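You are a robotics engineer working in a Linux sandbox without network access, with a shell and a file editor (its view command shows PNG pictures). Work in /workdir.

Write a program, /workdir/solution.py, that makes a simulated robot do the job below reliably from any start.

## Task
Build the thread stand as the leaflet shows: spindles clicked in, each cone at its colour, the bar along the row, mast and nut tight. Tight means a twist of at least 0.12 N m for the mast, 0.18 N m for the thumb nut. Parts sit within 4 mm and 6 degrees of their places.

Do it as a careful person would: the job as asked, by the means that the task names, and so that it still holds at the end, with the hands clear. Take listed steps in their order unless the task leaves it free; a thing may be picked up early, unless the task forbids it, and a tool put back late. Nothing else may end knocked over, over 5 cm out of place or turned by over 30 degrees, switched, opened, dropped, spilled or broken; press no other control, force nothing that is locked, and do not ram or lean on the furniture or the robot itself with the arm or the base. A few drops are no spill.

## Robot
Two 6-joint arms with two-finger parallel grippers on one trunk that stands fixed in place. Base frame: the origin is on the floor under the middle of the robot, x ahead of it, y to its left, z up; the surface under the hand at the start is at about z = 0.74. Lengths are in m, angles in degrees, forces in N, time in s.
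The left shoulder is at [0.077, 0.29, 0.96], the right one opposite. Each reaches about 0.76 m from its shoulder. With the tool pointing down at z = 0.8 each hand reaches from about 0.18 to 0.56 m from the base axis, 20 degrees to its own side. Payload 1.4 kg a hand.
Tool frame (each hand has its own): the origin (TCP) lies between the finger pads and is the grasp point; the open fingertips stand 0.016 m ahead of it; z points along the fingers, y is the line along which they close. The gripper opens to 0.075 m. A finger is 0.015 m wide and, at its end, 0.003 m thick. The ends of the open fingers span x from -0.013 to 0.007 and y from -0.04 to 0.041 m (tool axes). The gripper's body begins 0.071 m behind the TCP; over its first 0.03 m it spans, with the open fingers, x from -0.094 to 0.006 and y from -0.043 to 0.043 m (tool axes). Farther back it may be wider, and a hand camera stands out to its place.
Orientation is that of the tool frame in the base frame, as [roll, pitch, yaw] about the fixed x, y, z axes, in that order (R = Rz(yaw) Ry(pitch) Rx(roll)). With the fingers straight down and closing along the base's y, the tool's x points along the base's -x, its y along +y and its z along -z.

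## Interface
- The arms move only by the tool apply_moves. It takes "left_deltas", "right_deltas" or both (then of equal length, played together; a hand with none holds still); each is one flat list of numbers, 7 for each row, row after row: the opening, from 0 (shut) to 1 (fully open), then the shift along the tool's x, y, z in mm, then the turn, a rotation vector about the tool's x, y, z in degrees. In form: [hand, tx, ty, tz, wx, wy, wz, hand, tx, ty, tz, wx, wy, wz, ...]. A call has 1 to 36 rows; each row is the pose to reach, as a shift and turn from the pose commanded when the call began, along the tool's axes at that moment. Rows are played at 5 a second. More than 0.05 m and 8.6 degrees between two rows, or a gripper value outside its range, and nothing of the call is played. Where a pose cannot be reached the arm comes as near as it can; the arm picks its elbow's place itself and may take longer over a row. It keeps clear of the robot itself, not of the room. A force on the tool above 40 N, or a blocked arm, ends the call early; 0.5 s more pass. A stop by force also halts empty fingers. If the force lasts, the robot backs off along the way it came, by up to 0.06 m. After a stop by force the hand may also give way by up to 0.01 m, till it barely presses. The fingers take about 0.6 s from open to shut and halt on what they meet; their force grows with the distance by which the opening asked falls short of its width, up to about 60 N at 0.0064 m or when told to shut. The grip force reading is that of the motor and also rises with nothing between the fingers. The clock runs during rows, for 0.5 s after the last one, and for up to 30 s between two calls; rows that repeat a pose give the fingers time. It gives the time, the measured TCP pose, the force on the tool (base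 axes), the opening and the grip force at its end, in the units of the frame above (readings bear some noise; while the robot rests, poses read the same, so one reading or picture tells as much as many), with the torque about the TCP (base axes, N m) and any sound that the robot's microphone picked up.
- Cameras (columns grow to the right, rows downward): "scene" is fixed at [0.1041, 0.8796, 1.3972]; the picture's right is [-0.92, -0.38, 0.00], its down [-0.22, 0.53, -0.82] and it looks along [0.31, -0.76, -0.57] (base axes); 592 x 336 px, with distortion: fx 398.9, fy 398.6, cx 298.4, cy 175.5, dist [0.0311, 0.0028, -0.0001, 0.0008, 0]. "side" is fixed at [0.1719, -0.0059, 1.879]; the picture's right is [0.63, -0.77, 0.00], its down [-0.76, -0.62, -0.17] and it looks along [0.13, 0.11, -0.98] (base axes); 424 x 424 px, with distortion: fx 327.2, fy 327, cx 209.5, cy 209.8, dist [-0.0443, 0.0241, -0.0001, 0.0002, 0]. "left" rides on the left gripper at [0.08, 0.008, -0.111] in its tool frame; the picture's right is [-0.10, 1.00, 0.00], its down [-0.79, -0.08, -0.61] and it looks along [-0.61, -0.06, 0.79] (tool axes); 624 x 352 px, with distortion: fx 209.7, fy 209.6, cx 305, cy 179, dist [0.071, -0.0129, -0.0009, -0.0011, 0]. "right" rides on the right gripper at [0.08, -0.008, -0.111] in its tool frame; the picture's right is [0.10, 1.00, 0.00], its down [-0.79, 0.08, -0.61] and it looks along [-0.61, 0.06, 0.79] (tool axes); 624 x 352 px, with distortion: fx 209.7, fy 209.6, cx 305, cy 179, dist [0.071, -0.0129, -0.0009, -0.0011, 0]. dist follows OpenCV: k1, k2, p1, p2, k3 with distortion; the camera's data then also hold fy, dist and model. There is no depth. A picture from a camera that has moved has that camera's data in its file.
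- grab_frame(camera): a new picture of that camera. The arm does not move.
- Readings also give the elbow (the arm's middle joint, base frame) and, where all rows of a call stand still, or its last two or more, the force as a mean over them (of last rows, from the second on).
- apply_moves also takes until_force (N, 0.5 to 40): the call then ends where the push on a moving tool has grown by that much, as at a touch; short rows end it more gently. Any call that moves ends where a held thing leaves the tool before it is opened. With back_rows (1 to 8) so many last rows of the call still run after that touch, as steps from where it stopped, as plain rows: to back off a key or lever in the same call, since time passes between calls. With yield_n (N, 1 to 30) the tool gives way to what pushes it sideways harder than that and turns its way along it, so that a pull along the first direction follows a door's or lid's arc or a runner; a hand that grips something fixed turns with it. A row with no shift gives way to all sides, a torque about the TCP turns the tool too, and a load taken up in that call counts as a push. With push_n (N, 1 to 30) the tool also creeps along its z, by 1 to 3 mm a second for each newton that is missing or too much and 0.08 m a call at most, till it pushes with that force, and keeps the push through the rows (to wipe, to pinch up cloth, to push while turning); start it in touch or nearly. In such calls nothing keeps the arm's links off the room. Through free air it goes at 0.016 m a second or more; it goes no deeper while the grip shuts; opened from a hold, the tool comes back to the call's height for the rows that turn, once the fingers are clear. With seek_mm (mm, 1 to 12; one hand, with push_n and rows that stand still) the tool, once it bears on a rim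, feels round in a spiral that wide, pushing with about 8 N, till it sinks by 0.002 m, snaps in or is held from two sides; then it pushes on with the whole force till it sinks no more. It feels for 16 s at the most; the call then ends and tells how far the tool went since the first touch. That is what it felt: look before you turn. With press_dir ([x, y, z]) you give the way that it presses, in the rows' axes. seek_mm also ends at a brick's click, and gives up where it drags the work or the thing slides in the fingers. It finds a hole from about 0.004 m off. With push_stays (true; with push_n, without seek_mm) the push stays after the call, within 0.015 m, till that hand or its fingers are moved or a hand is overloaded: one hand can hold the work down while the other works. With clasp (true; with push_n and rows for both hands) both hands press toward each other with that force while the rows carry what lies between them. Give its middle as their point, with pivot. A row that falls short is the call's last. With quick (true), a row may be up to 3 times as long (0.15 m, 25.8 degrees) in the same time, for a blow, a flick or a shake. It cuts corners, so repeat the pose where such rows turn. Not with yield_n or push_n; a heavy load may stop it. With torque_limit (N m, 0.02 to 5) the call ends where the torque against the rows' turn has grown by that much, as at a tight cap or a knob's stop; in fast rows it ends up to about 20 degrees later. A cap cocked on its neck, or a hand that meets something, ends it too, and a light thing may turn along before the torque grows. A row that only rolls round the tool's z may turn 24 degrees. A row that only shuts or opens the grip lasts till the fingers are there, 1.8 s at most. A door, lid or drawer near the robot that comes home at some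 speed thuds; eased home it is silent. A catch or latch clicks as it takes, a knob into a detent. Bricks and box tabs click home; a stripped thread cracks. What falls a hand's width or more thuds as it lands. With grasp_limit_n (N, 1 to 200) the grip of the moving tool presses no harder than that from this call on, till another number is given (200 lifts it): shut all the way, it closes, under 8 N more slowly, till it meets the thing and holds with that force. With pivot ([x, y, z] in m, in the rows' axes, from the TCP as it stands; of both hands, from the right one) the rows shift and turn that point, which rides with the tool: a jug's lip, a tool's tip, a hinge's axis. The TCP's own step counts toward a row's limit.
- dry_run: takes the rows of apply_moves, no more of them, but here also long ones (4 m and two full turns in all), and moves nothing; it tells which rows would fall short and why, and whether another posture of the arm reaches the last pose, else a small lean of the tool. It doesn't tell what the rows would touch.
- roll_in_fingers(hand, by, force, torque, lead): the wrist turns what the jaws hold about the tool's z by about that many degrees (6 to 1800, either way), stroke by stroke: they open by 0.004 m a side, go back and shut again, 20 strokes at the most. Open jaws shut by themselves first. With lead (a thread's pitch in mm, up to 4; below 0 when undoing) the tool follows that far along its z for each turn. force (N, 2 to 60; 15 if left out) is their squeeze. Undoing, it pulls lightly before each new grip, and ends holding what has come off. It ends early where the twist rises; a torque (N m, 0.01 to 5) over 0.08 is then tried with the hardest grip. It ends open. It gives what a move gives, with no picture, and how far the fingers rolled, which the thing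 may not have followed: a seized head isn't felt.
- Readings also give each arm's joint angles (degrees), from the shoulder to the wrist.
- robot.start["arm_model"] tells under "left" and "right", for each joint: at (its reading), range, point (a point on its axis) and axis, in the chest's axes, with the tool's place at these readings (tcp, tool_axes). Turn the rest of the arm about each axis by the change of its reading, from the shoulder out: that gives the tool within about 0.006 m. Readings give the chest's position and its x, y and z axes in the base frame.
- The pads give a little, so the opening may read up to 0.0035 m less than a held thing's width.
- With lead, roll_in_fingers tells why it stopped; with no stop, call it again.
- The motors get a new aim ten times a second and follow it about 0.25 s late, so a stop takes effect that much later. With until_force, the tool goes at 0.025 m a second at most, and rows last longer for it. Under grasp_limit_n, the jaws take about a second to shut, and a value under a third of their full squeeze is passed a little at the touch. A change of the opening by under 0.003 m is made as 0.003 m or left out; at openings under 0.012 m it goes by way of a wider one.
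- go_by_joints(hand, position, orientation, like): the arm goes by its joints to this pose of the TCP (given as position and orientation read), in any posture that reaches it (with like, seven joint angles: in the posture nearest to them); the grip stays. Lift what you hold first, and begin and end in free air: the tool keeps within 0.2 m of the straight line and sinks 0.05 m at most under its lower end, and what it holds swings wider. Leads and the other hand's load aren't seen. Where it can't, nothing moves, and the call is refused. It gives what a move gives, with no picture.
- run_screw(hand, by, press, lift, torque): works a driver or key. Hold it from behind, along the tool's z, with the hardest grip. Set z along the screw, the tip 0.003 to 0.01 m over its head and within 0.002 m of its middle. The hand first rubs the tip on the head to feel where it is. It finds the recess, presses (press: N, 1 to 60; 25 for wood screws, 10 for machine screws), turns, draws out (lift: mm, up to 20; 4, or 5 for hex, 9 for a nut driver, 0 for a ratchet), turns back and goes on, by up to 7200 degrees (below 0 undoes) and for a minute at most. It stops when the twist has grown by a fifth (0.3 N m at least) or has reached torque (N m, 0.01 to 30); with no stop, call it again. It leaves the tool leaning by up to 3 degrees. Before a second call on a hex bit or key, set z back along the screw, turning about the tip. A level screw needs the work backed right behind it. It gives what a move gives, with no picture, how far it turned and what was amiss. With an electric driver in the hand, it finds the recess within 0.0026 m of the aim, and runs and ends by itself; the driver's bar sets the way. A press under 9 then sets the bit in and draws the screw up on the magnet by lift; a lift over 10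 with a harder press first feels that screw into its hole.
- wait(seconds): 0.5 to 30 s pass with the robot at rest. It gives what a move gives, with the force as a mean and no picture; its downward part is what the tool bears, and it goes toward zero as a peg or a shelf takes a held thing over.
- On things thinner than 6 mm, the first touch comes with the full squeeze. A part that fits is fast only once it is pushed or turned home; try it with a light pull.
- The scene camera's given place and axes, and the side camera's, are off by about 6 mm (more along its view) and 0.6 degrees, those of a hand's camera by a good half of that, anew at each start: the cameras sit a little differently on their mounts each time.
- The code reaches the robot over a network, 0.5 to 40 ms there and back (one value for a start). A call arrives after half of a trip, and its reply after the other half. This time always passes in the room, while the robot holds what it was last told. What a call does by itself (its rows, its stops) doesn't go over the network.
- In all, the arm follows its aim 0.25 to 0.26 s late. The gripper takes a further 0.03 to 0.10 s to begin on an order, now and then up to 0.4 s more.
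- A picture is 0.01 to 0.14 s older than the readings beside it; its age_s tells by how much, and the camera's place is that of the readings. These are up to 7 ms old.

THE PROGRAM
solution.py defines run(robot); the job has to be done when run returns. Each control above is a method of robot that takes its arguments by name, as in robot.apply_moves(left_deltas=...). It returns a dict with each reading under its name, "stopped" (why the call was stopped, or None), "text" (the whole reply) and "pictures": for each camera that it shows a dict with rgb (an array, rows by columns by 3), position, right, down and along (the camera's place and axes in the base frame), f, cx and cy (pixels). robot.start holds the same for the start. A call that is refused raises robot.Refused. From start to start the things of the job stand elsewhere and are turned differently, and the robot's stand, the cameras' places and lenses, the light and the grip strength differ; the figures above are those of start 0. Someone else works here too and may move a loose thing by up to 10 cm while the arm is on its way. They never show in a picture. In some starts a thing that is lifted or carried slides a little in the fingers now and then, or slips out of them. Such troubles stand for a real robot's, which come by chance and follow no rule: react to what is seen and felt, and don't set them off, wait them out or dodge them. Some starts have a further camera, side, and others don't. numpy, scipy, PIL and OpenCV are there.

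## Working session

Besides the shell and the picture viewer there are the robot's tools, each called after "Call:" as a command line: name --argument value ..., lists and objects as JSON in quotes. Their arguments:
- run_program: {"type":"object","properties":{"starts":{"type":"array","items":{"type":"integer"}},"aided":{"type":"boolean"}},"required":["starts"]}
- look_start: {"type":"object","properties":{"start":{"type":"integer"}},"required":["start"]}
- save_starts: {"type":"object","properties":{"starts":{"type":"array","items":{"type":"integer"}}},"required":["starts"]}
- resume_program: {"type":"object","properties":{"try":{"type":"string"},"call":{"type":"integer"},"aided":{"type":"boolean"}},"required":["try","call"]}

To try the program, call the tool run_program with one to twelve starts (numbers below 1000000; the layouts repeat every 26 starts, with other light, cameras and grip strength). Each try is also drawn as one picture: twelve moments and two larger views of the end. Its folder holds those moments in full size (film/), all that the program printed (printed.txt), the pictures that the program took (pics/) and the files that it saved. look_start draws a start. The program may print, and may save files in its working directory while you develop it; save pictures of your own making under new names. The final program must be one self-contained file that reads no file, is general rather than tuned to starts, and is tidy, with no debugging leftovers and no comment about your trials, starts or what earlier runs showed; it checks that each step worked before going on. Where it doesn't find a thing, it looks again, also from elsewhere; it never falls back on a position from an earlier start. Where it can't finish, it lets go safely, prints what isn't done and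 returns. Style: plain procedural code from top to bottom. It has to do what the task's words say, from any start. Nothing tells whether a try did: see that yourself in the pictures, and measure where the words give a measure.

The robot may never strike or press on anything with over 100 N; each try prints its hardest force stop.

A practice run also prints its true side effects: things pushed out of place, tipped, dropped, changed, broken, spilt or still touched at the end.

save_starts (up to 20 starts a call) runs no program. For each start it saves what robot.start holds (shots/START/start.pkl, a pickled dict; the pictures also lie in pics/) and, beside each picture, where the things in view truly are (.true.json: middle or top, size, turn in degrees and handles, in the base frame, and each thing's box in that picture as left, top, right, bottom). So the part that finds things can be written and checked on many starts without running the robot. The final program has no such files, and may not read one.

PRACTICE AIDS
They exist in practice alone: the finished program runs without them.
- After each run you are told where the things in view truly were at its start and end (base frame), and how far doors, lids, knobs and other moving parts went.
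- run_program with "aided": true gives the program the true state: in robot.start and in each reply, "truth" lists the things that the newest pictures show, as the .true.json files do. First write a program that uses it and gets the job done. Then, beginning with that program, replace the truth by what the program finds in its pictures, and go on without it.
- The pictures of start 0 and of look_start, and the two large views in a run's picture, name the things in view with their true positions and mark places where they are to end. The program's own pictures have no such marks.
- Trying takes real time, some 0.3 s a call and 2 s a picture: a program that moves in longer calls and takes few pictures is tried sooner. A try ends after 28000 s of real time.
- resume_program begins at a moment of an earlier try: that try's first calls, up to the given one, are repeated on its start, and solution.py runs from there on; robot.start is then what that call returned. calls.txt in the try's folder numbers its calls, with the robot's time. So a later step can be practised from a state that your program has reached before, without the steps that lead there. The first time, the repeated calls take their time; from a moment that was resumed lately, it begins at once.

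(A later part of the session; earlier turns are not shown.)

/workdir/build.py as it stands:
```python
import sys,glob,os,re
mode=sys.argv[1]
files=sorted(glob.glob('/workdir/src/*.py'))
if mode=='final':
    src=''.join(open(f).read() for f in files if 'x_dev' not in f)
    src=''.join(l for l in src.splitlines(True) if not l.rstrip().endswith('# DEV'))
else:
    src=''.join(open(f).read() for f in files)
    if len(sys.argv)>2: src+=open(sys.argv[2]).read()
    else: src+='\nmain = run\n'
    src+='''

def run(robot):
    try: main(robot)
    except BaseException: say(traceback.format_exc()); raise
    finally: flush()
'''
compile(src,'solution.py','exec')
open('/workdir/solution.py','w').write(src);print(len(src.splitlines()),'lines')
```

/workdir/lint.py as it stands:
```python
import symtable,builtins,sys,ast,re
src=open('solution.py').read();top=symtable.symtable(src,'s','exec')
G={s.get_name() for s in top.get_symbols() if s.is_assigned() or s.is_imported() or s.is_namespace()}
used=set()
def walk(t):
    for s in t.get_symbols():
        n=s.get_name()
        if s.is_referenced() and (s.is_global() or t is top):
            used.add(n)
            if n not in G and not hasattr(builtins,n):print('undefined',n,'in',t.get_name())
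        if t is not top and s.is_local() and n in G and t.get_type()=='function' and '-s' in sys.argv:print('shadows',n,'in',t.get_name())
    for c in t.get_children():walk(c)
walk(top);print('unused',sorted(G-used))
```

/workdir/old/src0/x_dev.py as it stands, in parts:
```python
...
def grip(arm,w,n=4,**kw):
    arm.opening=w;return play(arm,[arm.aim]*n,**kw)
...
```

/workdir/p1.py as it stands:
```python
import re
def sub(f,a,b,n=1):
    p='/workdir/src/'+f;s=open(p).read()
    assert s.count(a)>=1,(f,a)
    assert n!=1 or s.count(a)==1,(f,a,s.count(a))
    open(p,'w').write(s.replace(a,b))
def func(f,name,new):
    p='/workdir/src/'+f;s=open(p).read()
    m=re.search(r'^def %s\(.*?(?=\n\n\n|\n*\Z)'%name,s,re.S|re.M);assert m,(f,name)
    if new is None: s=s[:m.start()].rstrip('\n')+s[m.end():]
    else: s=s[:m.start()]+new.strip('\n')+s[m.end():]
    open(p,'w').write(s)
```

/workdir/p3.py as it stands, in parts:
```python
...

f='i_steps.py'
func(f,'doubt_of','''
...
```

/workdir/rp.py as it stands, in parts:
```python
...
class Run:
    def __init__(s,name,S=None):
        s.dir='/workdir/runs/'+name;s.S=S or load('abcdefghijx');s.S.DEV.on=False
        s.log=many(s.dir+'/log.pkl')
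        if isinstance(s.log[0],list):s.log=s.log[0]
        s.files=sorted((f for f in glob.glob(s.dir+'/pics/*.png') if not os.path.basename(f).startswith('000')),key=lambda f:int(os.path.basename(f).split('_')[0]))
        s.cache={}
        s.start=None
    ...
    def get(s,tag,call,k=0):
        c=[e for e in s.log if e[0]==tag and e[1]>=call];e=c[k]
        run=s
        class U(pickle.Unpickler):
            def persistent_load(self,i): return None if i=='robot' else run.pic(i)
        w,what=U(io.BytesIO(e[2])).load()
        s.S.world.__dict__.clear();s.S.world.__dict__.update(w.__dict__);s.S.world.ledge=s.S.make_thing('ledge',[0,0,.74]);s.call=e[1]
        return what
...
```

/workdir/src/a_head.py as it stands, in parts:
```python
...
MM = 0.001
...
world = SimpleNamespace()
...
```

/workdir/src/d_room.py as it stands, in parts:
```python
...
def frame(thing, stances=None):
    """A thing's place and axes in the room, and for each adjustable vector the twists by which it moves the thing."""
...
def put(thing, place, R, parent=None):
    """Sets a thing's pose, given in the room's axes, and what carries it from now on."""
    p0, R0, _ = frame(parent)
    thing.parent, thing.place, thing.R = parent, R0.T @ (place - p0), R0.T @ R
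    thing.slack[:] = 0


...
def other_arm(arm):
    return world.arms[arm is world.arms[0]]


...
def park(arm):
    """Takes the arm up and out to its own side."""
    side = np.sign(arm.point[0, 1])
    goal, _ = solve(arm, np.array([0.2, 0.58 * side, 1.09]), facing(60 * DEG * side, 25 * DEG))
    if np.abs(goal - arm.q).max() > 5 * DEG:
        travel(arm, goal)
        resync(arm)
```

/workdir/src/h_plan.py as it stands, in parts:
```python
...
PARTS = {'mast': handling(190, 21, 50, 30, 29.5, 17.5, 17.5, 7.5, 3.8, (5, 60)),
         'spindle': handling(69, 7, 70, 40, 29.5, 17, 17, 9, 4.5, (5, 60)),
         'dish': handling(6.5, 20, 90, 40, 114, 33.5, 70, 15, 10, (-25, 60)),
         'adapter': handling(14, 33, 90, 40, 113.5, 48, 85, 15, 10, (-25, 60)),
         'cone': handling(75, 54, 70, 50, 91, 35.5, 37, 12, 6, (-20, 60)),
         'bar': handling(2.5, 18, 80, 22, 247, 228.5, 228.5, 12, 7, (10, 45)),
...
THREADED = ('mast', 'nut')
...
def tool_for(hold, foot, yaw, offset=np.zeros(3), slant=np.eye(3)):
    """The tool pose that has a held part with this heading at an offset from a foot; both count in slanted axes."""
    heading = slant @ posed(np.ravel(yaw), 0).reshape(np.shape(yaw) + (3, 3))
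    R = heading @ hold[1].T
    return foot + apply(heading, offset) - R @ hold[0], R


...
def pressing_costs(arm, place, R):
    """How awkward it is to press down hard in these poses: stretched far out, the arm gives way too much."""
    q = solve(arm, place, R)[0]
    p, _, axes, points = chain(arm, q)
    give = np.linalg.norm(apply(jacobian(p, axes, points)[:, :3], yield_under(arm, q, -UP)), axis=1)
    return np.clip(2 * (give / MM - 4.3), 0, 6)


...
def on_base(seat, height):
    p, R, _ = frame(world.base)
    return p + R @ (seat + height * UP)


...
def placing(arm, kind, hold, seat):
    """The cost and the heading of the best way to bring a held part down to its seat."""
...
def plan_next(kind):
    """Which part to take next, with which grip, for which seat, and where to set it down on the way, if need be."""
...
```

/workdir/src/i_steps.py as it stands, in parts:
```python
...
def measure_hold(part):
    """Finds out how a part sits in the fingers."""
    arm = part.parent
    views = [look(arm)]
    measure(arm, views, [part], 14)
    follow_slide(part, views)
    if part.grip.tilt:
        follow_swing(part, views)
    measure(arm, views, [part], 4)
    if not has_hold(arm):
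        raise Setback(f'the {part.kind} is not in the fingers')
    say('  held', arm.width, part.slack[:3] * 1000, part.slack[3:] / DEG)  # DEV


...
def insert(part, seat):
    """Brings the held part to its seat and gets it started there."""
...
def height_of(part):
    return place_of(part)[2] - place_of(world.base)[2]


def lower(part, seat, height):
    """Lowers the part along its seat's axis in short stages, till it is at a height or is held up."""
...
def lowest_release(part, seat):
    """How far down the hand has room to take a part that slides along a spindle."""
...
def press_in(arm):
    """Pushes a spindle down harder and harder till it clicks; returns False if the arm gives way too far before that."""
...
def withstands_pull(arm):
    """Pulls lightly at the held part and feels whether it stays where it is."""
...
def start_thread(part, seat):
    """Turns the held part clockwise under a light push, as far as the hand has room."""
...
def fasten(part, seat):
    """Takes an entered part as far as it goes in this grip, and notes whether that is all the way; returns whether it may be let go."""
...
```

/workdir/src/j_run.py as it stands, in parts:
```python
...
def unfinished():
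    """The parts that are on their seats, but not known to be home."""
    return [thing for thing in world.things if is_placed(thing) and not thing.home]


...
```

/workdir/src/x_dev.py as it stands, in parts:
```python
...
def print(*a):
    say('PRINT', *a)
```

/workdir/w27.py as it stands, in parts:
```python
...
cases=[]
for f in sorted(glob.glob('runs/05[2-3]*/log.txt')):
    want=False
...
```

```bash
cd /workdir; export OMP_NUM_THREADS=1 OPENBLAS_NUM_THREADS=1; cat > /tmp/e.py <<'EOF'
from p1 import *
func('i_steps.py', 'fasten', '''def fasten(part, seat, first_grip):
    """Takes an entered part as far as it goes in this grip; returns whether it may be let go.

    A spindle that its first grip is too weak to press home is left in its socket for a better one.
    """
    arm, data = part.parent, PARTS[part.kind]
    park(other_arm(arm))
    part.fast = part.kind not in THREADED
    if part.kind in THREADED:
        start_thread(part, seat)
        return withstands_pull(arm)
    if part.kind == 'spindle':
        lower(part, seat, data.seat + 1.5 * MM)
        part.fast = not part.grip.tilt and (press_in(arm) or not first_grip)
        return not part.fast or bool(world.heard) or withstands_pull(arm)
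    release = lowest_release(part, seat)
    lower(part, seat, release - 1.5 * MM)
    return height_of(part) < max(release + 5 * MM, data.rim - 0.03)
''')
sub('i_steps.py', '''    arm = part.parent
    if not part.entered:
        insert(part, seat)
    if not fasten(part, seat):''', '''    arm, first_grip = part.parent, not part.entered
    if first_grip:
        insert(part, seat)
    if not fasten(part, seat, first_grip):''')
EOF
PYTHONPATH=. python3 /tmp/e.py; python3 build.py dev; python3 lint.py
cat > /tmp/t.py <<'EOF'
import sys,re,glob
sys.path.insert(0,'/workdir')
from rp import *
for s in range(116,128):
    r=Run('054_start%d'%s);S=r.S
    L=[l for l in open(r.dir+'/log.txt') if 'TAKE spindle' in l]
    c=int(L[0].split()[0])
    kind,=r.get('plan',c)
    out=[]
    for i in range(4):
        try: part,grip,seat,spot=S.plan_next('spindle')
        except S.Setback as e: out.append(str(e)); break
        cost,yaw=S.placing(grip.arm,'spindle',grip.hold,seat)
        pc=S.pressing_costs(grip.arm,*S.tool_for(grip.hold,S.on_base(seat,.017),np.array([yaw])))[0]
        out.append('%s %.3f p%d c%.1f pc%.1f%s'%(grip.arm.name,seat[0],grip.pitch/S.DEG,cost,pc,' RELAY' if spot else ''))
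        S.put(part,S.on_base(seat,.017),S.frame(S.world.base)[1],S.world.base);part.home=True
    print(s,' | '.join(out))
EOF
python3 /tmp/t.py
```

```text
2676 lines
unused ['finger', 'os']
116 left -0.056 p40 c0.4 pc0.0 | right 0.056 p40 c0.5 pc0.0 | right 0.140 p29 c0.1 pc0.0 | right -0.140 p14 c0.3 pc0.0
117 right 0.056 p40 c0.6 pc0.0 | right -0.056 p50 c2.0 pc0.0 | left -0.140 p29 c0.3 pc0.0 | right 0.140 p29 c0.1 pc0.0
118 right -0.056 p50 c1.7 pc0.1 | right 0.056 p40 c0.6 pc0.0 | right 0.140 p35 c0.4 pc0.0 | left -0.140 p50 c1.6 pc0.8
119 left -0.056 p40 c0.5 pc0.0 | left 0.056 p5 c0.3 pc0.0 | left -0.140 p29 c0.1 pc0.0 | right 0.140 p25 c0.1 pc0.0
120 right 0.056 p40 c0.5 pc0.0 | left -0.056 p40 c0.5 pc0.0 | right 0.140 p29 c0.1 pc0.0 | left -0.140 p29 c0.1 pc0.0
121 right 0.056 p40 c0.8 pc0.0 | right -0.056 p55 c3.2 pc1.8 | right 0.140 p25 c0.1 pc0.0 | left -0.140 p45 c0.6 pc0.0
122 right 0.056 p40 c2.1 pc1.4 | left -0.056 p50 c1.0 pc0.0 | right 0.140 p29 c0.5 pc0.0 | left -0.140 p35 c0.5 pc0.0
123 left -0.056 p40 c0.6 pc0.0 | right 0.056 p45 c1.0 pc0.3 | right 0.140 p29 c0.1 pc0.0 | left -0.140 p29 c0.2 pc0.0
124 right 0.056 p40 c0.9 pc0.2 | left -0.056 p45 c0.5 pc0.0 | right 0.140 p29 c0.1 pc0.0 | left -0.140 p35 c0.1 pc0.0
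125 left -0.056 p40 c0.8 pc0.0 | left 0.056 p55 c0.9 pc0.0 | left -0.140 p29 c0.1 pc0.0 | right 0.140 p29 c0.3 pc0.0
126 right 0.056 p45 c1.1 pc0.2 | left -0.056 p40 c0.7 pc0.0 | right 0.140 p25 c0.2 pc0.0 | left -0.140 p29 c0.1 pc0.0
127 left -0.056 p40 c0.6 pc0.0 | right 0.056 p40 c1.2 pc0.4 | right 0.140 p29 c0.2 pc0.0 | left -0.140 p29 c0.2 pc0.0
```

```bash
cd /workdir; cat > m_tmp.py <<'EOF'

true_pressing = pressing_costs
ORDER = ['mast', 'spindle']

def pressing_costs(arm, place, R):
    costs = true_pressing(arm, place, R)
    return costs if unfinished() else 6 - costs

main = run
EOF
python3 build.py dev m_tmp.py
```

```text
2683 lines
```

Call:
run_program --starts '[124,121,118,126]'

```text
start 124: the program ran to its end; ended at 1104 s after 507 calls; force stops 0; side effects: none; picture: runs/056_start124/film.png
truly, at the start (base frame, m): thread stand base middle [0.413, 0.074, 0.755], turned -92.0 degrees; cone dish middle [0.345, -0.208, 0.747], turned -15.0 degrees; cone adapter middle [0.478, 0.361, 0.761], turned -12.0 degrees; yellow thread cone middle [0.528, 0.236, 0.796], turned -33.0 degrees; cone dish middle [0.347, -0.359, 0.747], turned -172.0 degrees; cone adapter middle [0.64, 0.315, 0.761], turned -164.0 degrees; orange thread cone middle [0.317, 0.314, 0.796], turned 127.0 degrees; cone dish middle [0.447, -0.254, 0.747], turned 80.0 degrees; cone adapter middle [0.549, 0.35, 0.761], turned 29.0 degrees; teal thread cone middle [0.33, 0.432, 0.796], turned 103.0 degrees; cone dish middle [0.7, -0.258, 0.747], turned 33.0 degrees; cone adapter middle [0.557, 0.114, 0.761], turned 34.0 degrees; purple thread cone middle [0.421, 0.441, 0.796], turned -180.0 degrees; thread guide bar middle [0.269, 0.082, 0.758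], turned -78.0 degrees; spindle middle [0.571, 0.012, 0.799], turned -87.0 degrees; spindle middle [0.574, -0.033, 0.799], turned -87.0 degrees
truly, at the end (base frame, m): thread stand base middle [0.413, 0.074, 0.755], turned -92.0 degrees; cone dish middle [0.345, -0.208, 0.747], turned -15.0 degrees; cone adapter middle [0.478, 0.361, 0.761], turned -12.0 degrees; yellow thread cone middle [0.528, 0.236, 0.796], turned -33.0 degrees; cone dish middle [0.347, -0.359, 0.747], turned -172.0 degrees; cone adapter middle [0.64, 0.315, 0.761], turned -164.0 degrees; orange thread cone middle [0.317, 0.314, 0.796], turned 127.0 degrees; cone dish middle [0.447, -0.254, 0.747], turned 80.0 degrees; cone adapter middle [0.549, 0.35, 0.761], turned 29.0 degrees; teal thread cone middle [0.33, 0.432, 0.796], turned 103.0 degrees; cone dish middle [0.7, -0.258, 0.747], turned 33.0 degrees; cone adapter middle [0.557, 0.114, 0.761], turned 34.0 degrees; purple thread cone middle [0.421, 0.441, 0.796], turned -180.0 degrees; thread guide bar middle [0.269, 0.082, 0.758], turned -78.0 degrees; spindle middle [0.413, -0.066, 0.806], turned -74.0 degrees; spindle middle [0.423, 0.214, 0.806], turned -70.0 degrees

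start 121: the program ran to its end; ended at 1009 s after 429 calls; force stops 0; side effects: none; picture: runs/056_start121/film.png
truly, at the start (base frame, m): thread stand base middle [0.434, 0.022, 0.755], turned -86.0 degrees; cone dish middle [0.315, -0.271, 0.747], turned 116.0 degrees; cone adapter middle [0.603, 0.09, 0.761], turned 36.0 degrees; yellow thread cone middle [0.526, 0.287, 0.796], turned -15.0 degrees; cone dish middle [0.306, -0.436, 0.747], turned -79.0 degrees; cone adapter middle [0.545, 0.183, 0.761], turned 108.0 degrees; orange thread cone middle [0.339, 0.275, 0.796], turned 122.0 degrees; cone dish middle [0.424, -0.284, 0.747], turned 169.0 degrees; cone adapter middle [0.625, 0.272, 0.761], turned -158.0 degrees; teal thread cone middle [0.495, 0.417, 0.796], turned -128.0 degrees; cone dish middle [0.424, -0.431, 0.747], turned -172.0 degrees; cone adapter middle [0.624, 0.009, 0.761], turned -79.0 degrees; purple thread cone middle [0.405, 0.39, 0.796], turned 90.0 degrees; thread guide bar middle [0.318, 0.059, 0.758], turned -100.0 degrees; spindle middle [0.544, -0.111, 0.799], turned -86.0 degrees; spindle middle [0.547, -0.156, 0.799], turned -86.0 degrees
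truly, at the end (base frame, m): thread stand base middle [0.434, 0.023, 0.755], turned -86.0 degrees; cone dish middle [0.315, -0.271, 0.747], turned 116.0 degrees; cone adapter middle [0.603, 0.09, 0.761], turned 36.0 degrees; yellow thread cone middle [0.526, 0.287, 0.796], turned -15.0 degrees; cone dish middle [0.306, -0.436, 0.747], turned -79.0 degrees; cone adapter middle [0.545, 0.183, 0.761], turned 108.0 degrees; orange thread cone middle [0.339, 0.275, 0.796], turned 122.0 degrees; cone dish middle [0.424, -0.284, 0.747], turned 169.0 degrees; cone adapter middle [0.625, 0.272, 0.761], turned -158.0 degrees; teal thread cone middle [0.495, 0.417, 0.796], turned -128.0 degrees; cone dish middle [0.424, -0.431, 0.747], turned -172.0 degrees; cone adapter middle [0.624, 0.009, 0.761], turned -79.0 degrees; purple thread cone middle [0.405, 0.39, 0.796], turned 90.0 degrees; thread guide bar middle [0.318, 0.059, 0.758], turned -100.0 degrees; spindle middle [0.448, -0.117, 0.806], turned -113.0 degrees; spindle middle [0.435, 0.079, 0.806], turned -113.0 degrees

start 118: the program ran to its end; ended at 990 s after 417 calls; force stops 0; side effects: none; picture: runs/056_start118/film.png
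truly, at the start (base frame, m): thread stand base middle [0.453, -0.076, 0.755], turned -95.0 degrees; cone dish middle [0.317, -0.218, 0.747], turned 113.0 degrees; cone adapter middle [0.669, 0.312, 0.761], turned -58.0 degrees; yellow thread cone middle [0.514, 0.221, 0.796], turned -49.0 degrees; cone dish middle [0.286, -0.328, 0.747], turned 81.0 degrees; cone adapter middle [0.599, 0.058, 0.761], turned -174.0 degrees; orange thread cone middle [0.363, 0.216, 0.796], turned -107.0 degrees; cone dish middle [0.36, -0.417, 0.747], turned 87.0 degrees; cone adapter middle [0.567, 0.353, 0.761], turned 68.0 degrees; teal thread cone middle [0.444, 0.363, 0.796], turned 91.0 degrees; cone dish middle [0.464, -0.362, 0.747], turned 85.0 degrees; cone adapter middle [0.609, 0.295, 0.761], turned -167.0 degrees; purple thread cone middle [0.34, 0.376, 0.796], turned 32.0 degrees; thread guide bar middle [0.328, 0.0, 0.758], turned -99.0 degrees; spindle middle [0.629, -0.048, 0.799], turned -105.0 degrees; spindle middle [0.617, -0.091, 0.799], turned -105.0 degrees
truly, at the end (base frame, m): thread stand base middle [0.452, -0.076, 0.755], turned -95.0 degrees; cone dish middle [0.317, -0.218, 0.747], turned 113.0 degrees; cone adapter middle [0.669, 0.312, 0.761], turned -58.0 degrees; yellow thread cone middle [0.514, 0.221, 0.796], turned -49.0 degrees; cone dish middle [0.286, -0.328, 0.747], turned 81.0 degrees; cone adapter middle [0.599, 0.058, 0.761], turned -174.0 degrees; orange thread cone middle [0.363, 0.216, 0.796], turned -107.0 degrees; cone dish middle [0.36, -0.417, 0.747], turned 87.0 degrees; cone adapter middle [0.567, 0.353, 0.761], turned 68.0 degrees; teal thread cone middle [0.444, 0.363, 0.796], turned 91.0 degrees; cone dish middle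 [0.464, -0.362, 0.747], turned 85.0 degrees; cone adapter middle [0.609, 0.295, 0.761], turned -167.0 degrees; purple thread cone middle [0.34, 0.376, 0.796], turned 32.0 degrees; thread guide bar middle [0.328, 0.0, 0.758], turned -99.0 degrees; spindle middle [0.462, -0.02, 0.806], turned -114.0 degrees; spindle middle [0.446, -0.216, 0.806], turned -114.0 degrees

start 126: the program ran to its end; ended at 1062 s after 483 calls; force stops 0; side effects: none; picture: runs/056_start126/film.png
truly, at the start (base frame, m): thread stand base middle [0.426, 0.037, 0.755], turned -90.0 degrees; cone dish middle [0.609, -0.341, 0.747], turned 101.0 degrees; cone adapter middle [0.475, 0.314, 0.761], turned 139.0 degrees; yellow thread cone middle [0.374, 0.287, 0.796], turned -76.0 degrees; cone dish middle [0.386, -0.328, 0.747], turned 94.0 degrees; cone adapter middle [0.613, 0.008, 0.761], turned -49.0 degrees; orange thread cone middle [0.277, 0.297, 0.796], turned 166.0 degrees; cone dish middle [0.362, -0.222, 0.747], turned -71.0 degrees; cone adapter middle [0.629, -0.218, 0.761], turned -142.0 degrees; teal thread cone middle [0.455, 0.429, 0.796], turned -9.0 degrees; cone dish middle [0.299, -0.415, 0.747], turned -177.0 degrees; cone adapter middle [0.577, 0.122, 0.761], turned -47.0 degrees; purple thread cone middle [0.354, 0.497, 0.796], turned -131.0 degrees; thread guide bar middle [0.308, 0.009, 0.758], turned -89.0 degrees; spindle middle [0.537, -0.036, 0.799], turned -91.0 degrees; spindle middle [0.536, -0.081, 0.799], turned -91.0 degrees
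truly, at the end (base frame, m): thread stand base middle [0.426, 0.037, 0.755], turned -90.0 degrees; cone dish middle [0.609, -0.341, 0.747], turned 101.0 degrees; cone adapter middle [0.475, 0.314, 0.761], turned 139.0 degrees; yellow thread cone middle [0.374, 0.287, 0.796], turned -76.0 degrees; cone dish middle [0.386, -0.328, 0.747], turned 94.0 degrees; cone adapter middle [0.613, 0.008, 0.761], turned -49.0 degrees; orange thread cone middle [0.277, 0.297, 0.796], turned 166.0 degrees; cone dish middle [0.362, -0.222, 0.747], turned -71.0 degrees; cone adapter middle [0.629, -0.218, 0.761], turned -142.0 degrees; teal thread cone middle [0.455, 0.429, 0.796], turned -9.0 degrees; cone dish middle [0.299, -0.415, 0.747], turned -177.0 degrees; cone adapter middle [0.577, 0.122, 0.761], turned -47.0 degrees; purple thread cone middle [0.354, 0.497, 0.796], turned -131.0 degrees; thread guide bar middle [0.308, 0.009, 0.758], turned -89.0 degrees; spindle middle [0.431, -0.103, 0.806], turned -154.0 degrees; spindle middle [0.431, 0.177, 0.806], turned -84.0 degrees
```

```bash
cd /workdir; for s in 124 121 118 126; do echo == $s; grep -E "TAKE spindle|blocked|snap'|pull|PRINT|SEATED spindle" runs/056_start$s/log.txt | cut -c1-130; done
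```

```text
== 124
 112  319.2   pull [0.57 0.39 0.6 ] [-0.5 -2.5 -5.4]
 204  544.9 TAKE spindle None right tilt 0 at 69 pitch 55 lean 0 draw 0 yaw 2
 256  651.5 !! stops so far: 1 | stopped in row 4 (right hand): the arm was blocked; the commanded pose is now the measured one
 260  658.8 TAKE spindle None right tilt 0 at 69 pitch 40 lean 0 draw 0 yaw 100
 280  690.3 !! heard: snap | stops so far: 2 | stopped in row 4 (right hand): the arm was blocked; the commanded pose is now the m
 285  697.5   SEATED spindle [-0.02  0.17 -0.1 ] [-0.14  0.02  0.  ] borne 0.79 []
 285  697.5 TAKE spindle None left tilt 0 at 69 pitch 55 lean 0 draw 0 yaw -29
 369  838.1 !! stops so far: 3 | stopped in row 4 (left hand): the arm was blocked; the commanded pose is now the measured one
 373  845.2 TAKE spindle None left tilt 0 at 69 pitch 40 lean 0 draw 0 yaw -75
 387  868.6   press 37 [-1.6   3.3  29.6  -0.19 -0.2   0.01] ['snap']
 391  875.8   SEATED spindle [-0.09  0.26 -0.29] [-0.12 -0.14  0.03] borne 0.72 []
 391  875.8 TAKE spindle None right tilt 0 at 69 pitch 45 lean 0 draw 0 yaw 36
 449  980.4 !! stops so far: 4 | stopped in row 5 (right hand): the arm was blocked; the commanded pose is now the measured one
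 453  987.6 TAKE spindle None left tilt 0 at 69 pitch 25 lean 0 draw 0 yaw -14
 467 1019.7   press 27 [-1.5   0.3  25.3  -0.16  0.06  0.  ] ['snap']
 471 1026.7   SEATED spindle [0.1  0.01 0.02] [ 0.04 -0.03 -0.02] borne 0.50 []
 471 1026.7 TAKE spindle None left tilt 0 at 69 pitch 50 lean 0 draw 0 yaw -59
 500 1082.8   press 21 [-4.2   4.6  22.4   0.07  0.35 -0.04] ['snap']
 504 1089.8   SEATED spindle [-0.09  0.05 -0.21] [-0.09 -0.16 -0.01] borne 0.73 []
 507 1104.3 PRINT the thread stand is built
== 121
  97  295.1   pull [0.4  0.57 0.38] [-1.1 -2.  -6.6]
 188  517.7 TAKE spindle None right tilt 0 at 69 pitch 55 lean 0 draw 0 yaw 1
 245  626.2   press 21 [ 0.1  -2.1  17.5  -0.04  0.42  0.04] ['snap']
 249  633.2   SEATED spindle [ 0.11  0.03 -0.27] [-0.06  0.15  0.  ] borne 0.74 []
 249  633.2 TAKE spindle None left tilt 0 at 69 pitch 60 lean 0 draw 0 yaw -4
 314  771.7 !! heard: snap | stops so far: 1 | stopped in row 4 (left hand): the arm was blocked; the commanded pose is now the me
 319  778.8   SEATED spindle [-0.01  0.01  0.3 ] [-0.04 -0.04  0.  ] borne 0.80 []
 319  778.8 TAKE spindle None right tilt 0 at 69 pitch 40 lean 0 draw 0 yaw 6
 353  851.1 !! heard: snap | stops so far: 2 | stopped in row 4 (right hand): the arm was blocked; the commanded pose is now the m
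 358  858.2   SEATED spindle [ 0.23  0.08 -0.42] [-0.09  0.19 -0.02] borne 0.79 []
 358  858.2 TAKE spindle None left tilt 0 at 69 pitch 45 lean 0 draw 0 yaw -21
 402  947.5 !! stops so far: 3 | stopped in row 5 (left hand): the arm was blocked; the commanded pose is now the measured one
 406  954.5 TAKE spindle None right tilt 0 at 69 pitch 25 lean 0 draw 0 yaw 5
 423  994.9   press 27 [-1.1  -0.3  23.5  -0.05  0.28 -0.02] ['snap']
 427 1001.9   SEATED spindle [ 0.04  0.04 -0.05] [ 0.09  0.07 -0.01] borne 0.78 []
 429 1008.8 PRINT the thread stand is built
== 118
 105  309.1   pull [0.03 0.04 0.17] [-2.4 -2.9 -9.5]
 190  517.6 TAKE spindle None left tilt 0 at 69 pitch 55 lean 0 draw 0 yaw -32
 223  591.8 !! heard: snap | stops so far: 1 | stopped in row 4 (left hand): the arm was blocked; the commanded pose is now the me
 228  598.9   SEATED spindle [-0.09  0.02 -0.24] [0.06 0.02 0.  ] borne 0.66 []
 228  598.9 TAKE spindle None right tilt 0 at 69 pitch 55 lean 0 draw 0 yaw 13
 268  689.9 !! stops so far: 2 | stopped in row 4 (right hand): the arm was blocked; the commanded pose is now the measured one
 272  697.1 TAKE spindle None right tilt 0 at 69 pitch 40 lean 0 draw 0 yaw 84
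 288  726.1   press 37 [ 2.3  -0.9  28.9  -0.18  0.33  0.  ] ['snap']
 292  733.3   SEATED spindle [ 0.13  0.19 -0.32] [-0.21  0.03  0.03] borne 0.53 []
 292  733.3 TAKE spindle None right tilt 0 at 69 pitch 45 lean 0 draw 0 yaw 17
 328  805.2 !! stops so far: 3 | stopped in row 4 (right hand): the arm was blocked; the commanded pose is now the measured one
 332  812.4 TAKE spindle None left tilt 0 at 69 pitch 20 lean 0 draw 0 yaw -51
 349  853.5 !! heard: snap | stops so far: 4 | stopped in row 4 (left hand): the arm was blocked; the commanded pose is now the me
 354  860.7   SEATED spindle [-0.1  -0.13 -0.41] [ 0.1  -0.12 -0.  ] borne 0.68 []
 354  860.7 TAKE spindle None left tilt 0 at 69 pitch 50 lean 0 draw 0 yaw -46
 390  930.2 !! stops so far: 5 | stopped in row 5 (left hand): the arm was blocked; the commanded pose is now the measured one
 394  937.3 TAKE spindle None right tilt 0 at 69 pitch 25 lean 0 draw 0 yaw 13
 411  976.2   press 32 [ 2.3   0.3  25.1   0.06  0.3   0.  ] ['snap']
 415  983.3   SEATED spindle [ 0.19  0.01 -0.28] [ 0.07  0.19 -0.02] borne 0.51 []
 417  989.7 PRINT the thread stand is built
== 126
 115  310.5   pull [0.8  0.24 1.  ] [ 2.   0.3 -2.2]
 202  527.4 TAKE spindle None right tilt 0 at 69 pitch 55 lean 0 draw 0 yaw 1
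 254  633.4 !! stops so far: 1 | stopped in row 4 (right hand): the arm was blocked; the commanded pose is now the measured one
 258  640.5 TAKE spindle None left tilt 0 at 69 pitch 10 lean 0 draw 0 yaw -52
 278  681.3   press 32 [ 0.1  -1.5  27.5  -0.08  0.08  0.04] ['snap']
 282  688.4   SEATED spindle [-0.2   0.32  0.02] [-0.25 -0.2  -0.01] borne 0.71 []
 282  688.4 TAKE spindle None left tilt 0 at 69 pitch 55 lean 0 draw 0 yaw -36
 320  771.3 !! stops so far: 2 | stopped in row 4 (left hand): the arm was blocked; the commanded pose is now the measured one
 324  778.4 TAKE spindle None left tilt 0 at 69 pitch 40 lean 0 draw 0 yaw -90
 337  802.2   press 32 [ 0.9   1.9  25.9   0.06  0.14  0.05] ['snap']
 341  809.0   SEATED spindle [-0.2   0.24 -0.8 ] [-0.16 -0.13  0.  ] borne 0.64 []
 341  809.0 TAKE spindle None right tilt 0 at 69 pitch 35 lean 0 draw 0 yaw 45
 413  928.1 !! heard: snap | stops so far: 3 | stopped in row 4 (right hand): the arm was blocked; the commanded pose is now the m
 418  935.2   SEATED spindle [ 0.11  0.15 -0.13] [-0.08  0.14 -0.02] borne 0.44 []
 418  935.2 TAKE spindle None left tilt 0 at 69 pitch 45 lean 0 draw 0 yaw 14
 476 1042.8   press 21 [-1.7   3.5  21.2   0.17  0.41 -0.04] ['snap']
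 480 1049.7   SEATED spindle [0.03 0.03 0.12] [-0.12 -0.1  -0.06] borne 0.58 []
 483 1062.2 PRINT the thread stand is built
```

```bash
cd /workdir; python3 build.py final; cat src/d_room.py src/e_sight.py | grep -v '# DEV$' | head -330
```

```text
2565 lines


# ---------------------------------------------------------------- the things and the room they take

SEATS = np.array([[-140, 5.2, 0], [-56, 5.2, 0], [56, 5.2, 0], [140, 5.2, 0]]) * MM
MIDDLE = np.array([0, 5.2, 0]) * MM
COLOURS = ['yellow', 'orange', 'teal', 'purple']


def solid(corners):
    corners = np.array(corners, float) * MM
    planes = np.unique(ConvexHull(corners).equations.round(7), axis=0)
    return SimpleNamespace(planes=planes, corners=corners)


def drum(r0, r1, z0, z1, x=0, y=0):
    return solid([(x + r * np.cos(a), y + r * np.sin(a), z)
                  for r, z in ((r0, z0), (r1, z1)) for a in np.arange(12) * 30 * DEG])


def block(x0, x1, y0, y1, z0, z1):
    return solid([(x, y, z) for x in (x0, x1) for y in (y0, y1) for z in (z0, z1)])


def finger(side, levels):
    return solid([(x, side * y, z) for z, back, thickness in levels for x in (6, back) for y in (0, thickness)])


def beads(a, b, radius, count):
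    return np.c_[np.linspace(a, b, count), np.full(count, radius)] * MM


SOLIDS = {
    'base': [block(-180, 180, -50, 50, 0, 13)] + [drum(12, 12, 13, 28.5, x, 5.2) for x in (-140, -56, 0, 56, 140)],
    'rack': [block(-115, 115, -30, 30, 0, 22)],
    'rest': [block(-101, 101, -20, 20, 0, 12)],
    'spindle': [drum(3.5, 3.5, 0, 99), drum(6.3, 6.3, 13, 15)],
    'mast': [drum(3.5, 3.5, 0, 11), drum(9.8, 9.8, 11, 18), drum(6, 6, 18, 185), drum(10.5, 10.5, 185, 211),
             drum(3, 3, 211, 230)],
    'dish': [drum(33, 33, 0, 4), drum(10, 10, 4, 15)],
    'adapter': [drum(18, 15, 0, 42)],
    'cone': [drum(30.5, 25, 8, 103), drum(18, 14.3, 0, 113)],
    'bar': [block(-158, 158, -9, 9, 0, 8)],
    'nut': [drum(7, 7, 0, 5), drum(12.2, 12.2, 5, 16)],
    'leaflet': [solid([(x, y, z) for x in (-220, 220) for y, z in ((0, 0), (110, 280), (300, 280), (300, 0))])],
    'zone': [block(0, 600, -900, 900, 0, 250), block(-250, 0, -900, 900, 0, 125)],
    'trunk': [block(-100, 150, -430, 430, 54, 114), block(-100, 150, -170, 170, 0, 54), block(-90, 30, -40, 40, 0, 1200),
              drum(42, 48, 114, 320, 62, 300), drum(42, 48, 114, 320, 62, -300)],
    'ledge': [block(-100, 162, -430, 430, 54, 114)],
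    'palm': [block(-96, 7, -43, 43, -86, -56), drum(29, 29, -240, -86, -44), block(-44, 106, -16, 16, -140, -112)],
    **{name: [finger(side, [(16, -6, 3), (-20, -41, 15)]), finger(side, [(-20, -41, 15), (-58, -96, 29)])]
       for name, side in (('finger+', 1), ('finger-', -1))}}
CORNERS = {kind: np.vstack([shape.corners for shape in shapes]) for kind, shapes in SOLIDS.items()}
BOUNDS = {kind: np.array([corners.min(0), corners.max(0)]) for kind, corners in CORNERS.items()}
LOAD_BEADS = {
    'spindle': beads((0, 0, 6), (0, 0, 95), 7, 9),
    'mast': beads((0, 0, 9), (0, 0, 222), 10, 15),
    'dish': np.vstack([beads((x, -y, 4), (x, y, 4), 9, 4) for x, y in ((-22, 13), (-8, 24), (8, 24), (22, 13))]),
    'adapter': beads((0, 0, 12), (0, 0, 30), 20, 2),
    'cone': beads((0, 0, 22), (0, 0, 88), 33, 4),
    'bar': beads((-152, 0, 4), (152, 0, 4), 11, 21),
    'nut': beads((0, 0, 9), (0, 0, 9), 13, 1)}
FINGER_BEADS = np.vstack([beads((6 - r, r, z), (back + r, r, z), r, count) for z, back, r, count in (
    (14, -7, 2, 3), (9, -12, 2.5, 3), (2, -18, 3.5, 3), (-6, -26, 5, 3), (-15, -36, 6.5, 3), (-25, -48, 9, 3),
    (-36, -63, 12, 3), (-50, -88, 14.5, 4))])
HAND_BEADS = np.vstack([beads((-81, y, -71), (-8, y, -71), 16, 5) for y in (-28, 0, 28)] + [
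    beads((-83, -25, -96), (-83, 25, -96), 16, 3), beads((-44, 0, -105), (-44, 0, -200), 33, 5),
    beads((0, 0, -124), (70, 0, -124), 13, 5), beads((90, 0, -124), (90, 0, -124), 22, 1)])
# What the controller keeps off the robot's body: the fully open hand with a margin.
GUARD_BEADS = np.vstack([beads(a, b, 15, count) * [1, side, 1, 1] for side in (1, -1) for a, b, count in (
    ((5, 40, 14), (5, 45, -11), 3), ((5, 45, -11), (5, 62, -57), 4), ((-8, 40, 14), (-92, 62, -57), 9),
    ((5, 62, -57), (-92, 62, -57), 6), ((5, 62, -70), (-92, 62, -70), 6))] + [beads((0, 0, -124), (87, 0, -124), 31, 5)])


def make_thing(kind, place, R=np.eye(3), parent=None, colour=None):
    """A thing has its pose in its parent's axes: those of the room, of another thing or of an arm's tool."""
    return SimpleNamespace(kind=kind, colour=colour, parent=parent, place=np.array(place, float), R=R,
                           pivot=np.zeros(3), slack=np.zeros(6), bias=np.zeros(1), watched_from=[],
                           seat=None, spot=None, origin=None, tries=0, dips=0, entered=False, fast=False, home=False)


def lever(point, axes):
    """The twists of shifts along these axes and of turns about them through a point."""
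    return np.block([[axes, np.cross(point, axes.T).T], [np.zeros((3, 3)), axes]])


def frame(thing, stances=None):
    """A thing's place and axes in the room, and for each adjustable vector the twists by which it moves the thing."""
    if thing is None:
        return np.zeros(3), np.eye(3), []
    if hasattr(thing, 'stance'):
        stance = stances[thing.name] if stances else thing.stance
        p, R, axes, points = chain(thing, stance.q + stance.play + thing.zero + sag(thing, stance.q))
        joints = np.vstack([np.cross(points + thing.shift, axes).T, axes.T])
        return p + thing.shift, R, [(stance.play, joints), (thing.zero, joints), (thing.shift, np.eye(6, 3))]
    p, R, levers = frame(thing.parent, stances)
    pivot = p + R @ (thing.place + thing.R @ thing.pivot)
    R = R @ thing.R
    turned = R @ turn(thing.slack[3:])
    return pivot + R @ thing.slack[:3] - turned @ thing.pivot, turned, levers + [(thing.slack, lever(pivot, R))]


def place_of(thing):
    return frame(thing)[0]


def yaw_of(R):
    return np.arctan2(R[1, 0] - R[0, 1], R[0, 0] + R[1, 1])


def posed(yaw, tilt):
    """The axes of a thing whose top leans toward a heading by a tilt."""
    return turn(np.multiply.outer(yaw, UP)) @ turn([0, tilt, 0])


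def leaning_of(R):
    """The heading toward which a thing's top leans, and its tilt."""
    return np.arctan2(R[1, 2], R[0, 2]), np.arccos(np.clip(R[2, 2], -1, 1))


def has_toppled(thing):
    return thing.parent is None and thing.R[2, 2] < 0.7


def lies(thing):
    return has_toppled(thing) and thing.R[2, 2] > -0.7


def middle_of(thing):
    p, R, _ = frame(thing)
    return p + R @ BOUNDS[thing.kind].mean(0)


def centred(like, middle, R, ground=None):
    """A part like another one, with its middle at a place, or over it and its lowest point on a ground."""
    part = make_thing(like.kind, middle - R @ BOUNDS[like.kind].mean(0), R, colour=like.colour)
    part.pivot = BOUNDS[like.kind].mean(0)
    if ground:
        part.place[2] = ground - (CORNERS[like.kind] @ R[2]).min()
    return part


def put(thing, place, R, parent=None):
    """Sets a thing's pose, given in the room's axes, and what carries it from now on."""
    p0, R0, _ = frame(parent)
    thing.parent, thing.place, thing.R = parent, R0.T @ (place - p0), R0.T @ R
    thing.slack[:] = 0


def things_of(kind):
    return [thing for thing in world.things if thing.kind == kind]


def forget(thing):
    world.things = [other for other in world.things if other is not thing]


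def other_arm(arm):
    return world.arms[arm is world.arms[0]]


def hand_beads(width):
    jaw = FINGER_BEADS + [0, width / 2, 0, 0]
    return np.vstack([jaw, jaw * [1, -1, 1, 1], HAND_BEADS])


def beads_at(own, places, axes):
    return places[..., None, :] + own[:, :3] @ np.swapaxes(axes, -1, -2), own[:, 3]


def arm_beads(arm, q, width, load=None):
    """Spheres that cover the hand, its load and the arm, the upper arm last: centres (n, m, 3) and radii (m)."""
    p, R, _, points = chain(arm, q + arm.zero + sag(arm, q))
    p, points = p + arm.shift, points + arm.shift
    local = [hand_beads(width)]
    if load is not None:
        (p_load, R_load, _), (p_tool, R_tool, _) = frame(load), frame(arm)
        own = LOAD_BEADS[load.kind]
        local.append(np.c_[(own[:, :3] @ R_load.T + p_load - p_tool) @ R_tool, own[:, 3]])
    local = np.vstack(local)
    centres, radii = [p[:, None] + local[:, :3] @ np.swapaxes(R, 1, 2)], [local[:, 3]]
    wrist = p + R @ [-0.044, 0, -0.166]
    for a, b, radius, count in ((wrist, wrist + 1.6 * (points[:, 4] - wrist), 0.036, 3),
                                (points[:, 4], points[:, 3], 0.042, 3), (points[:, 3], points[:, 2], 0.045, 7),
                                (points[:, 2], points[:, 1], 0.045, 6)):
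        centres.append(np.linspace(a, b, count, axis=1))
        radii.append(np.full(count, radius))
    return np.concatenate(centres, 1), np.concatenate(radii)


def gaps_to(thing, centres, radii):
    """How far each sphere is from a thing, up to 0.05 m."""
    p, R, _ = frame(thing)
    gaps = np.full(centres.shape[:-1], 0.05)
    radii = np.broadcast_to(radii, gaps.shape)
    solids, (low, high) = SOLIDS[thing.kind], BOUNDS[thing.kind]
    middle, half = p + R @ (low + high) / 2, np.abs(R) @ (high - low) / 2 + 0.04
    near = np.abs(centres[..., 2] - middle[2]) < half[2] + radii
    near[near] = (np.abs(centres[near] - middle) < half + radii[near][:, None]).all(1)
    local = (centres[near] - p) @ R
    gaps[near] = np.min([(local @ s.planes[:, :3].T + s.planes[:, 3]).max(1) for s in solids], 0) - radii[near]
    return gaps


def clearance(arm, q, width, load=None, ignore=(), mind_other=True):
    """The smallest gap between the arm and anything else, for each of these postures."""
    centres, radii = arm_beads(arm, q, width, load)
    upper = centres[:, -6:]
    gaps = np.full(centres.shape[:2], 0.05)
    if mind_other:
        other = other_arm(arm)
        theirs, their_radii = arm_beads(other, other.q[None], other.width, other.load)
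        distance, index = cKDTree(theirs[0]).query(centres, distance_upper_bound=0.17)
        gaps = np.minimum(gaps, distance - np.append(their_radii, 0)[index] - radii - 0.025)
    gaps, centres, radii = np.minimum(gaps[:, :-6], gaps[:, -6:].min(1, keepdims=True)), centres[:, :-6], radii[:-6]
    gaps = np.minimum(gaps, centres[..., 2] - radii - TABLE + 10 * MM * (radii < 4 * MM))
    gaps = np.min([gaps, gaps_to(world.trunk, centres, radii + 4 * MM), gaps_to(world.ledge, centres, radii)], 0)
    for thing in world.things:
        if thing is not arm.load and not any(thing is skipped for skipped in ignore):
            gaps = np.minimum(gaps, gaps_to(thing, centres, radii))
    camera = centres[:, 2 * len(FINGER_BEADS) + len(HAND_BEADS) - 1, None]
    p, R, _, _ = chain(arm, q)
    guarded = gaps_to(world.trunk, *beads_at(GUARD_BEADS, p, R))
    return np.min([gaps.min(1), guarded.min(1), np.linalg.norm(upper - camera, axis=2).min(1) - 0.08], 0)


def gaps_between(centres, radii, others, other_radii):
    """The smallest gap between two sets of spheres, for each pair of their poses."""
    squares = (centres ** 2).sum(-1)[..., None] + (others ** 2).sum(-1)[..., None, :] - 2 * centres @ np.swapaxes(others, -1, -2)
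    return (np.sqrt(squares.clip(0)) - radii[:, None] - other_radii).min((-1, -2))


def bearing(arm, place):
    """The heading from the arm's foot to a place."""
    return np.arctan2(place[..., 1] - arm.point[0, 1], place[..., 0] - arm.point[0, 0])


def wrist_is_safe(q):
    return np.abs(q[..., 4] - 90 * DEG) < 70 * DEG


def find_route(arm, goal, width, margin):
    """A chain of postures to the goal that keeps a margin, checked lazily on a random roadmap; failures favour short legs."""
    ends = np.array([arm.q, goal])
    p, R = tool_pose(arm, ends)
    draw = world.random.uniform
    count = 160
    heading = draw(bearing(arm, p).min() - 0.4, bearing(arm, p).max() + 0.4, count)
    spots = arm.point[0] + np.c_[np.cos(heading), np.sin(heading), np.zeros(count)] * draw(0.22, 0.58, (count, 1))
    spots[:, 2] = draw(0.9, 1.17, count)
    axes = facing(heading + draw(-0.9, 0.9, count), draw(0.1, 1.0, count))
    side = np.arange(count // 2) % 2
    scatter = draw(0, 1, (len(side), 1))
    spots[:len(side)] = p[side] + scatter * draw(-0.09, 0.09, (len(side), 3)) + above(draw(0.02, 0.25, len(side)))
    axes[:len(side)] = turn(scatter * draw(-0.3, 0.3, (len(side), 3))) @ R[side]
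    nodes, ok = solve(arm, spots, axes)
    nodes = nodes[ok & wrist_is_safe(nodes)]
    nodes = np.vstack([ends, nodes[clearance(arm, nodes, width, arm.load) > margin]])
    lengths = np.linalg.norm((nodes[:, None] - nodes) * [0.5, 0.5, 0.35, 0.22, 0.22, 0.15], axis=2)
    end_gaps = clearance(arm, ends, width, arm.load)
    proven, blocked = np.zeros((2, *lengths.shape), bool)
    for failures in range(250):
        costs = lengths + 0.08 + failures * lengths ** 3 * ~proven
        total, before = dijkstra(costs * ~blocked, indices=0, return_predecessors=True)
        if not np.isfinite(total[1]):
            break
        route = [1]
        while route[0] != 0:
            route.insert(0, before[route[0]])
        for a, b in zip(route, route[1:]):
            if not proven[a, b]:
                path = np.linspace(nodes[a], nodes[b], int(lengths[a, b] / 0.008) + 3)
                away = np.linalg.norm(tool_pose(arm, path)[0][:, None] - p, axis=2)
                needed = np.minimum(margin, (end_gaps - 2 * MM + 0.15 * away).min(1))
                if (clearance(arm, path, width, arm.load) < needed).any():
                    blocked[a, b] = blocked[b, a] = True
                    break
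                proven[a, b] = proven[b, a] = True
        else:
            return list(nodes[route[1:]])
    return None


def travel(arm, goal, opening=None):
    """Goes to a posture round everything that is known."""
    arm.opening = arm.opening if opening is None else opening
    for margin in (0.028, 0.02, 0.015, 0.011, 0.008, 0.008):
        route = find_route(arm, goal, max(arm.width, arm.opening), margin)
        if route:
            return move_through(arm, route)
    raise Setback(f'the {arm.name} arm finds no free way')


def park(arm):
    """Takes the arm up and out to its own side."""
    side = np.sign(arm.point[0, 1])
    goal, _ = solve(arm, np.array([0.2, 0.58 * side, 1.09]), facing(60 * DEG * side, 25 * DEG))
    if np.abs(goal - arm.q).max() > 5 * DEG:
        travel(arm, goal)
        resync(arm)


# ---------------------------------------------------------------- pictures, and fitting outlines to them

PLAY = np.array([0.15, 0.05, 0.05, 0.08, 0.2, 0.2]) * DEG
FINGER_EDGE = np.array([(-37.4, 1.3, -20), (-7.1, -0.1, 14.2), (4.6, 0.3, 16.2), (5.7, 2.6, 15.7), (5.8, 7.5, -11.8),
                        (5.9, 17, -35)]) * MM

# How red, green and blue step up from outside an edge to inside it; all zero where either way is possible.
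STEPS = {'any': (0, 0, 0), 'dark': (-0.35, -0.35, -0.3), 'bright': (0.3, 0.3, 0.4), 'plate': (1, 0, -0.3),
         'wood': (1, 0, -0.8), 'brass': (0.6, 0.4, -1), 'yellow': (0.5, 0.5, -1), 'orange': (1, -0.5, -0.5),
         'teal': (-1, 0.5, 0.5), 'purple': (0.5, -1.2, 0.7)}
LABEL_STEPS = [(0.2, 0.2, -1), (0.5, -0.2, -0.8), (-1, 0, 0), (0, -1, 0)]

# Flat rectangles: step, middle x and y, half length, half width, height.
RECTANGLES = {
    'base': [(STEPS['plate'], 0, 0, 179.2, 49.6, 13)] + [
        (step, x, -39.3, 17.85, 6.85, 13) for step, x in zip(LABEL_STEPS, (-140, -56, 56, 140))],
    'rack': [(STEPS['wood'], 0, 0, 115, 30, 22)],
    'bar': [(STEPS['bright'], 0, 0, 158, 9, 8)]}
# Round bodies: step, radius and height below, radius and height above, which ends show, middle x and y.
ROUNDS = {
    'base': [('dark', 3.85, 28.5, 3.85, 28.5, 'both', x, 5.2) for x in (-140, -56, 0, 56, 140)],
    'bar': [('dark', 3.5, 8, 3.5, 8, 'both', 0, 0)] + [('dark', 2, 8.5, 2, 8.5, 'both', x, 0) for x in (-140, -56, 56, 140)],
    'spindle': [('any', 3.5, 18, 3.5, 96.5, 'top', 0, 0), ('any', 6.3, 15, 6.3, 15, 'both', 0, 0),
                ('any', 3.6, 0.3, 3.6, 10, 'foot', 0, 0)],
    'mast': [('dark', 10.5, 185, 10.5, 211, 'both', 0, 0), ('any', 5.5, 24, 5.5, 180, '', 0, 0),
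             ('any', 3, 215, 3, 229.5, 'top', 0, 0), ('any', 9.8, 11, 9.8, 17.8, 'both', 0, 0),
             ('any', 3.5, 0.3, 3.5, 9.5, 'foot', 0, 0)],
    'dish': [('dark', 33, 0, 33, 4, 'both', 0, 0)],
```

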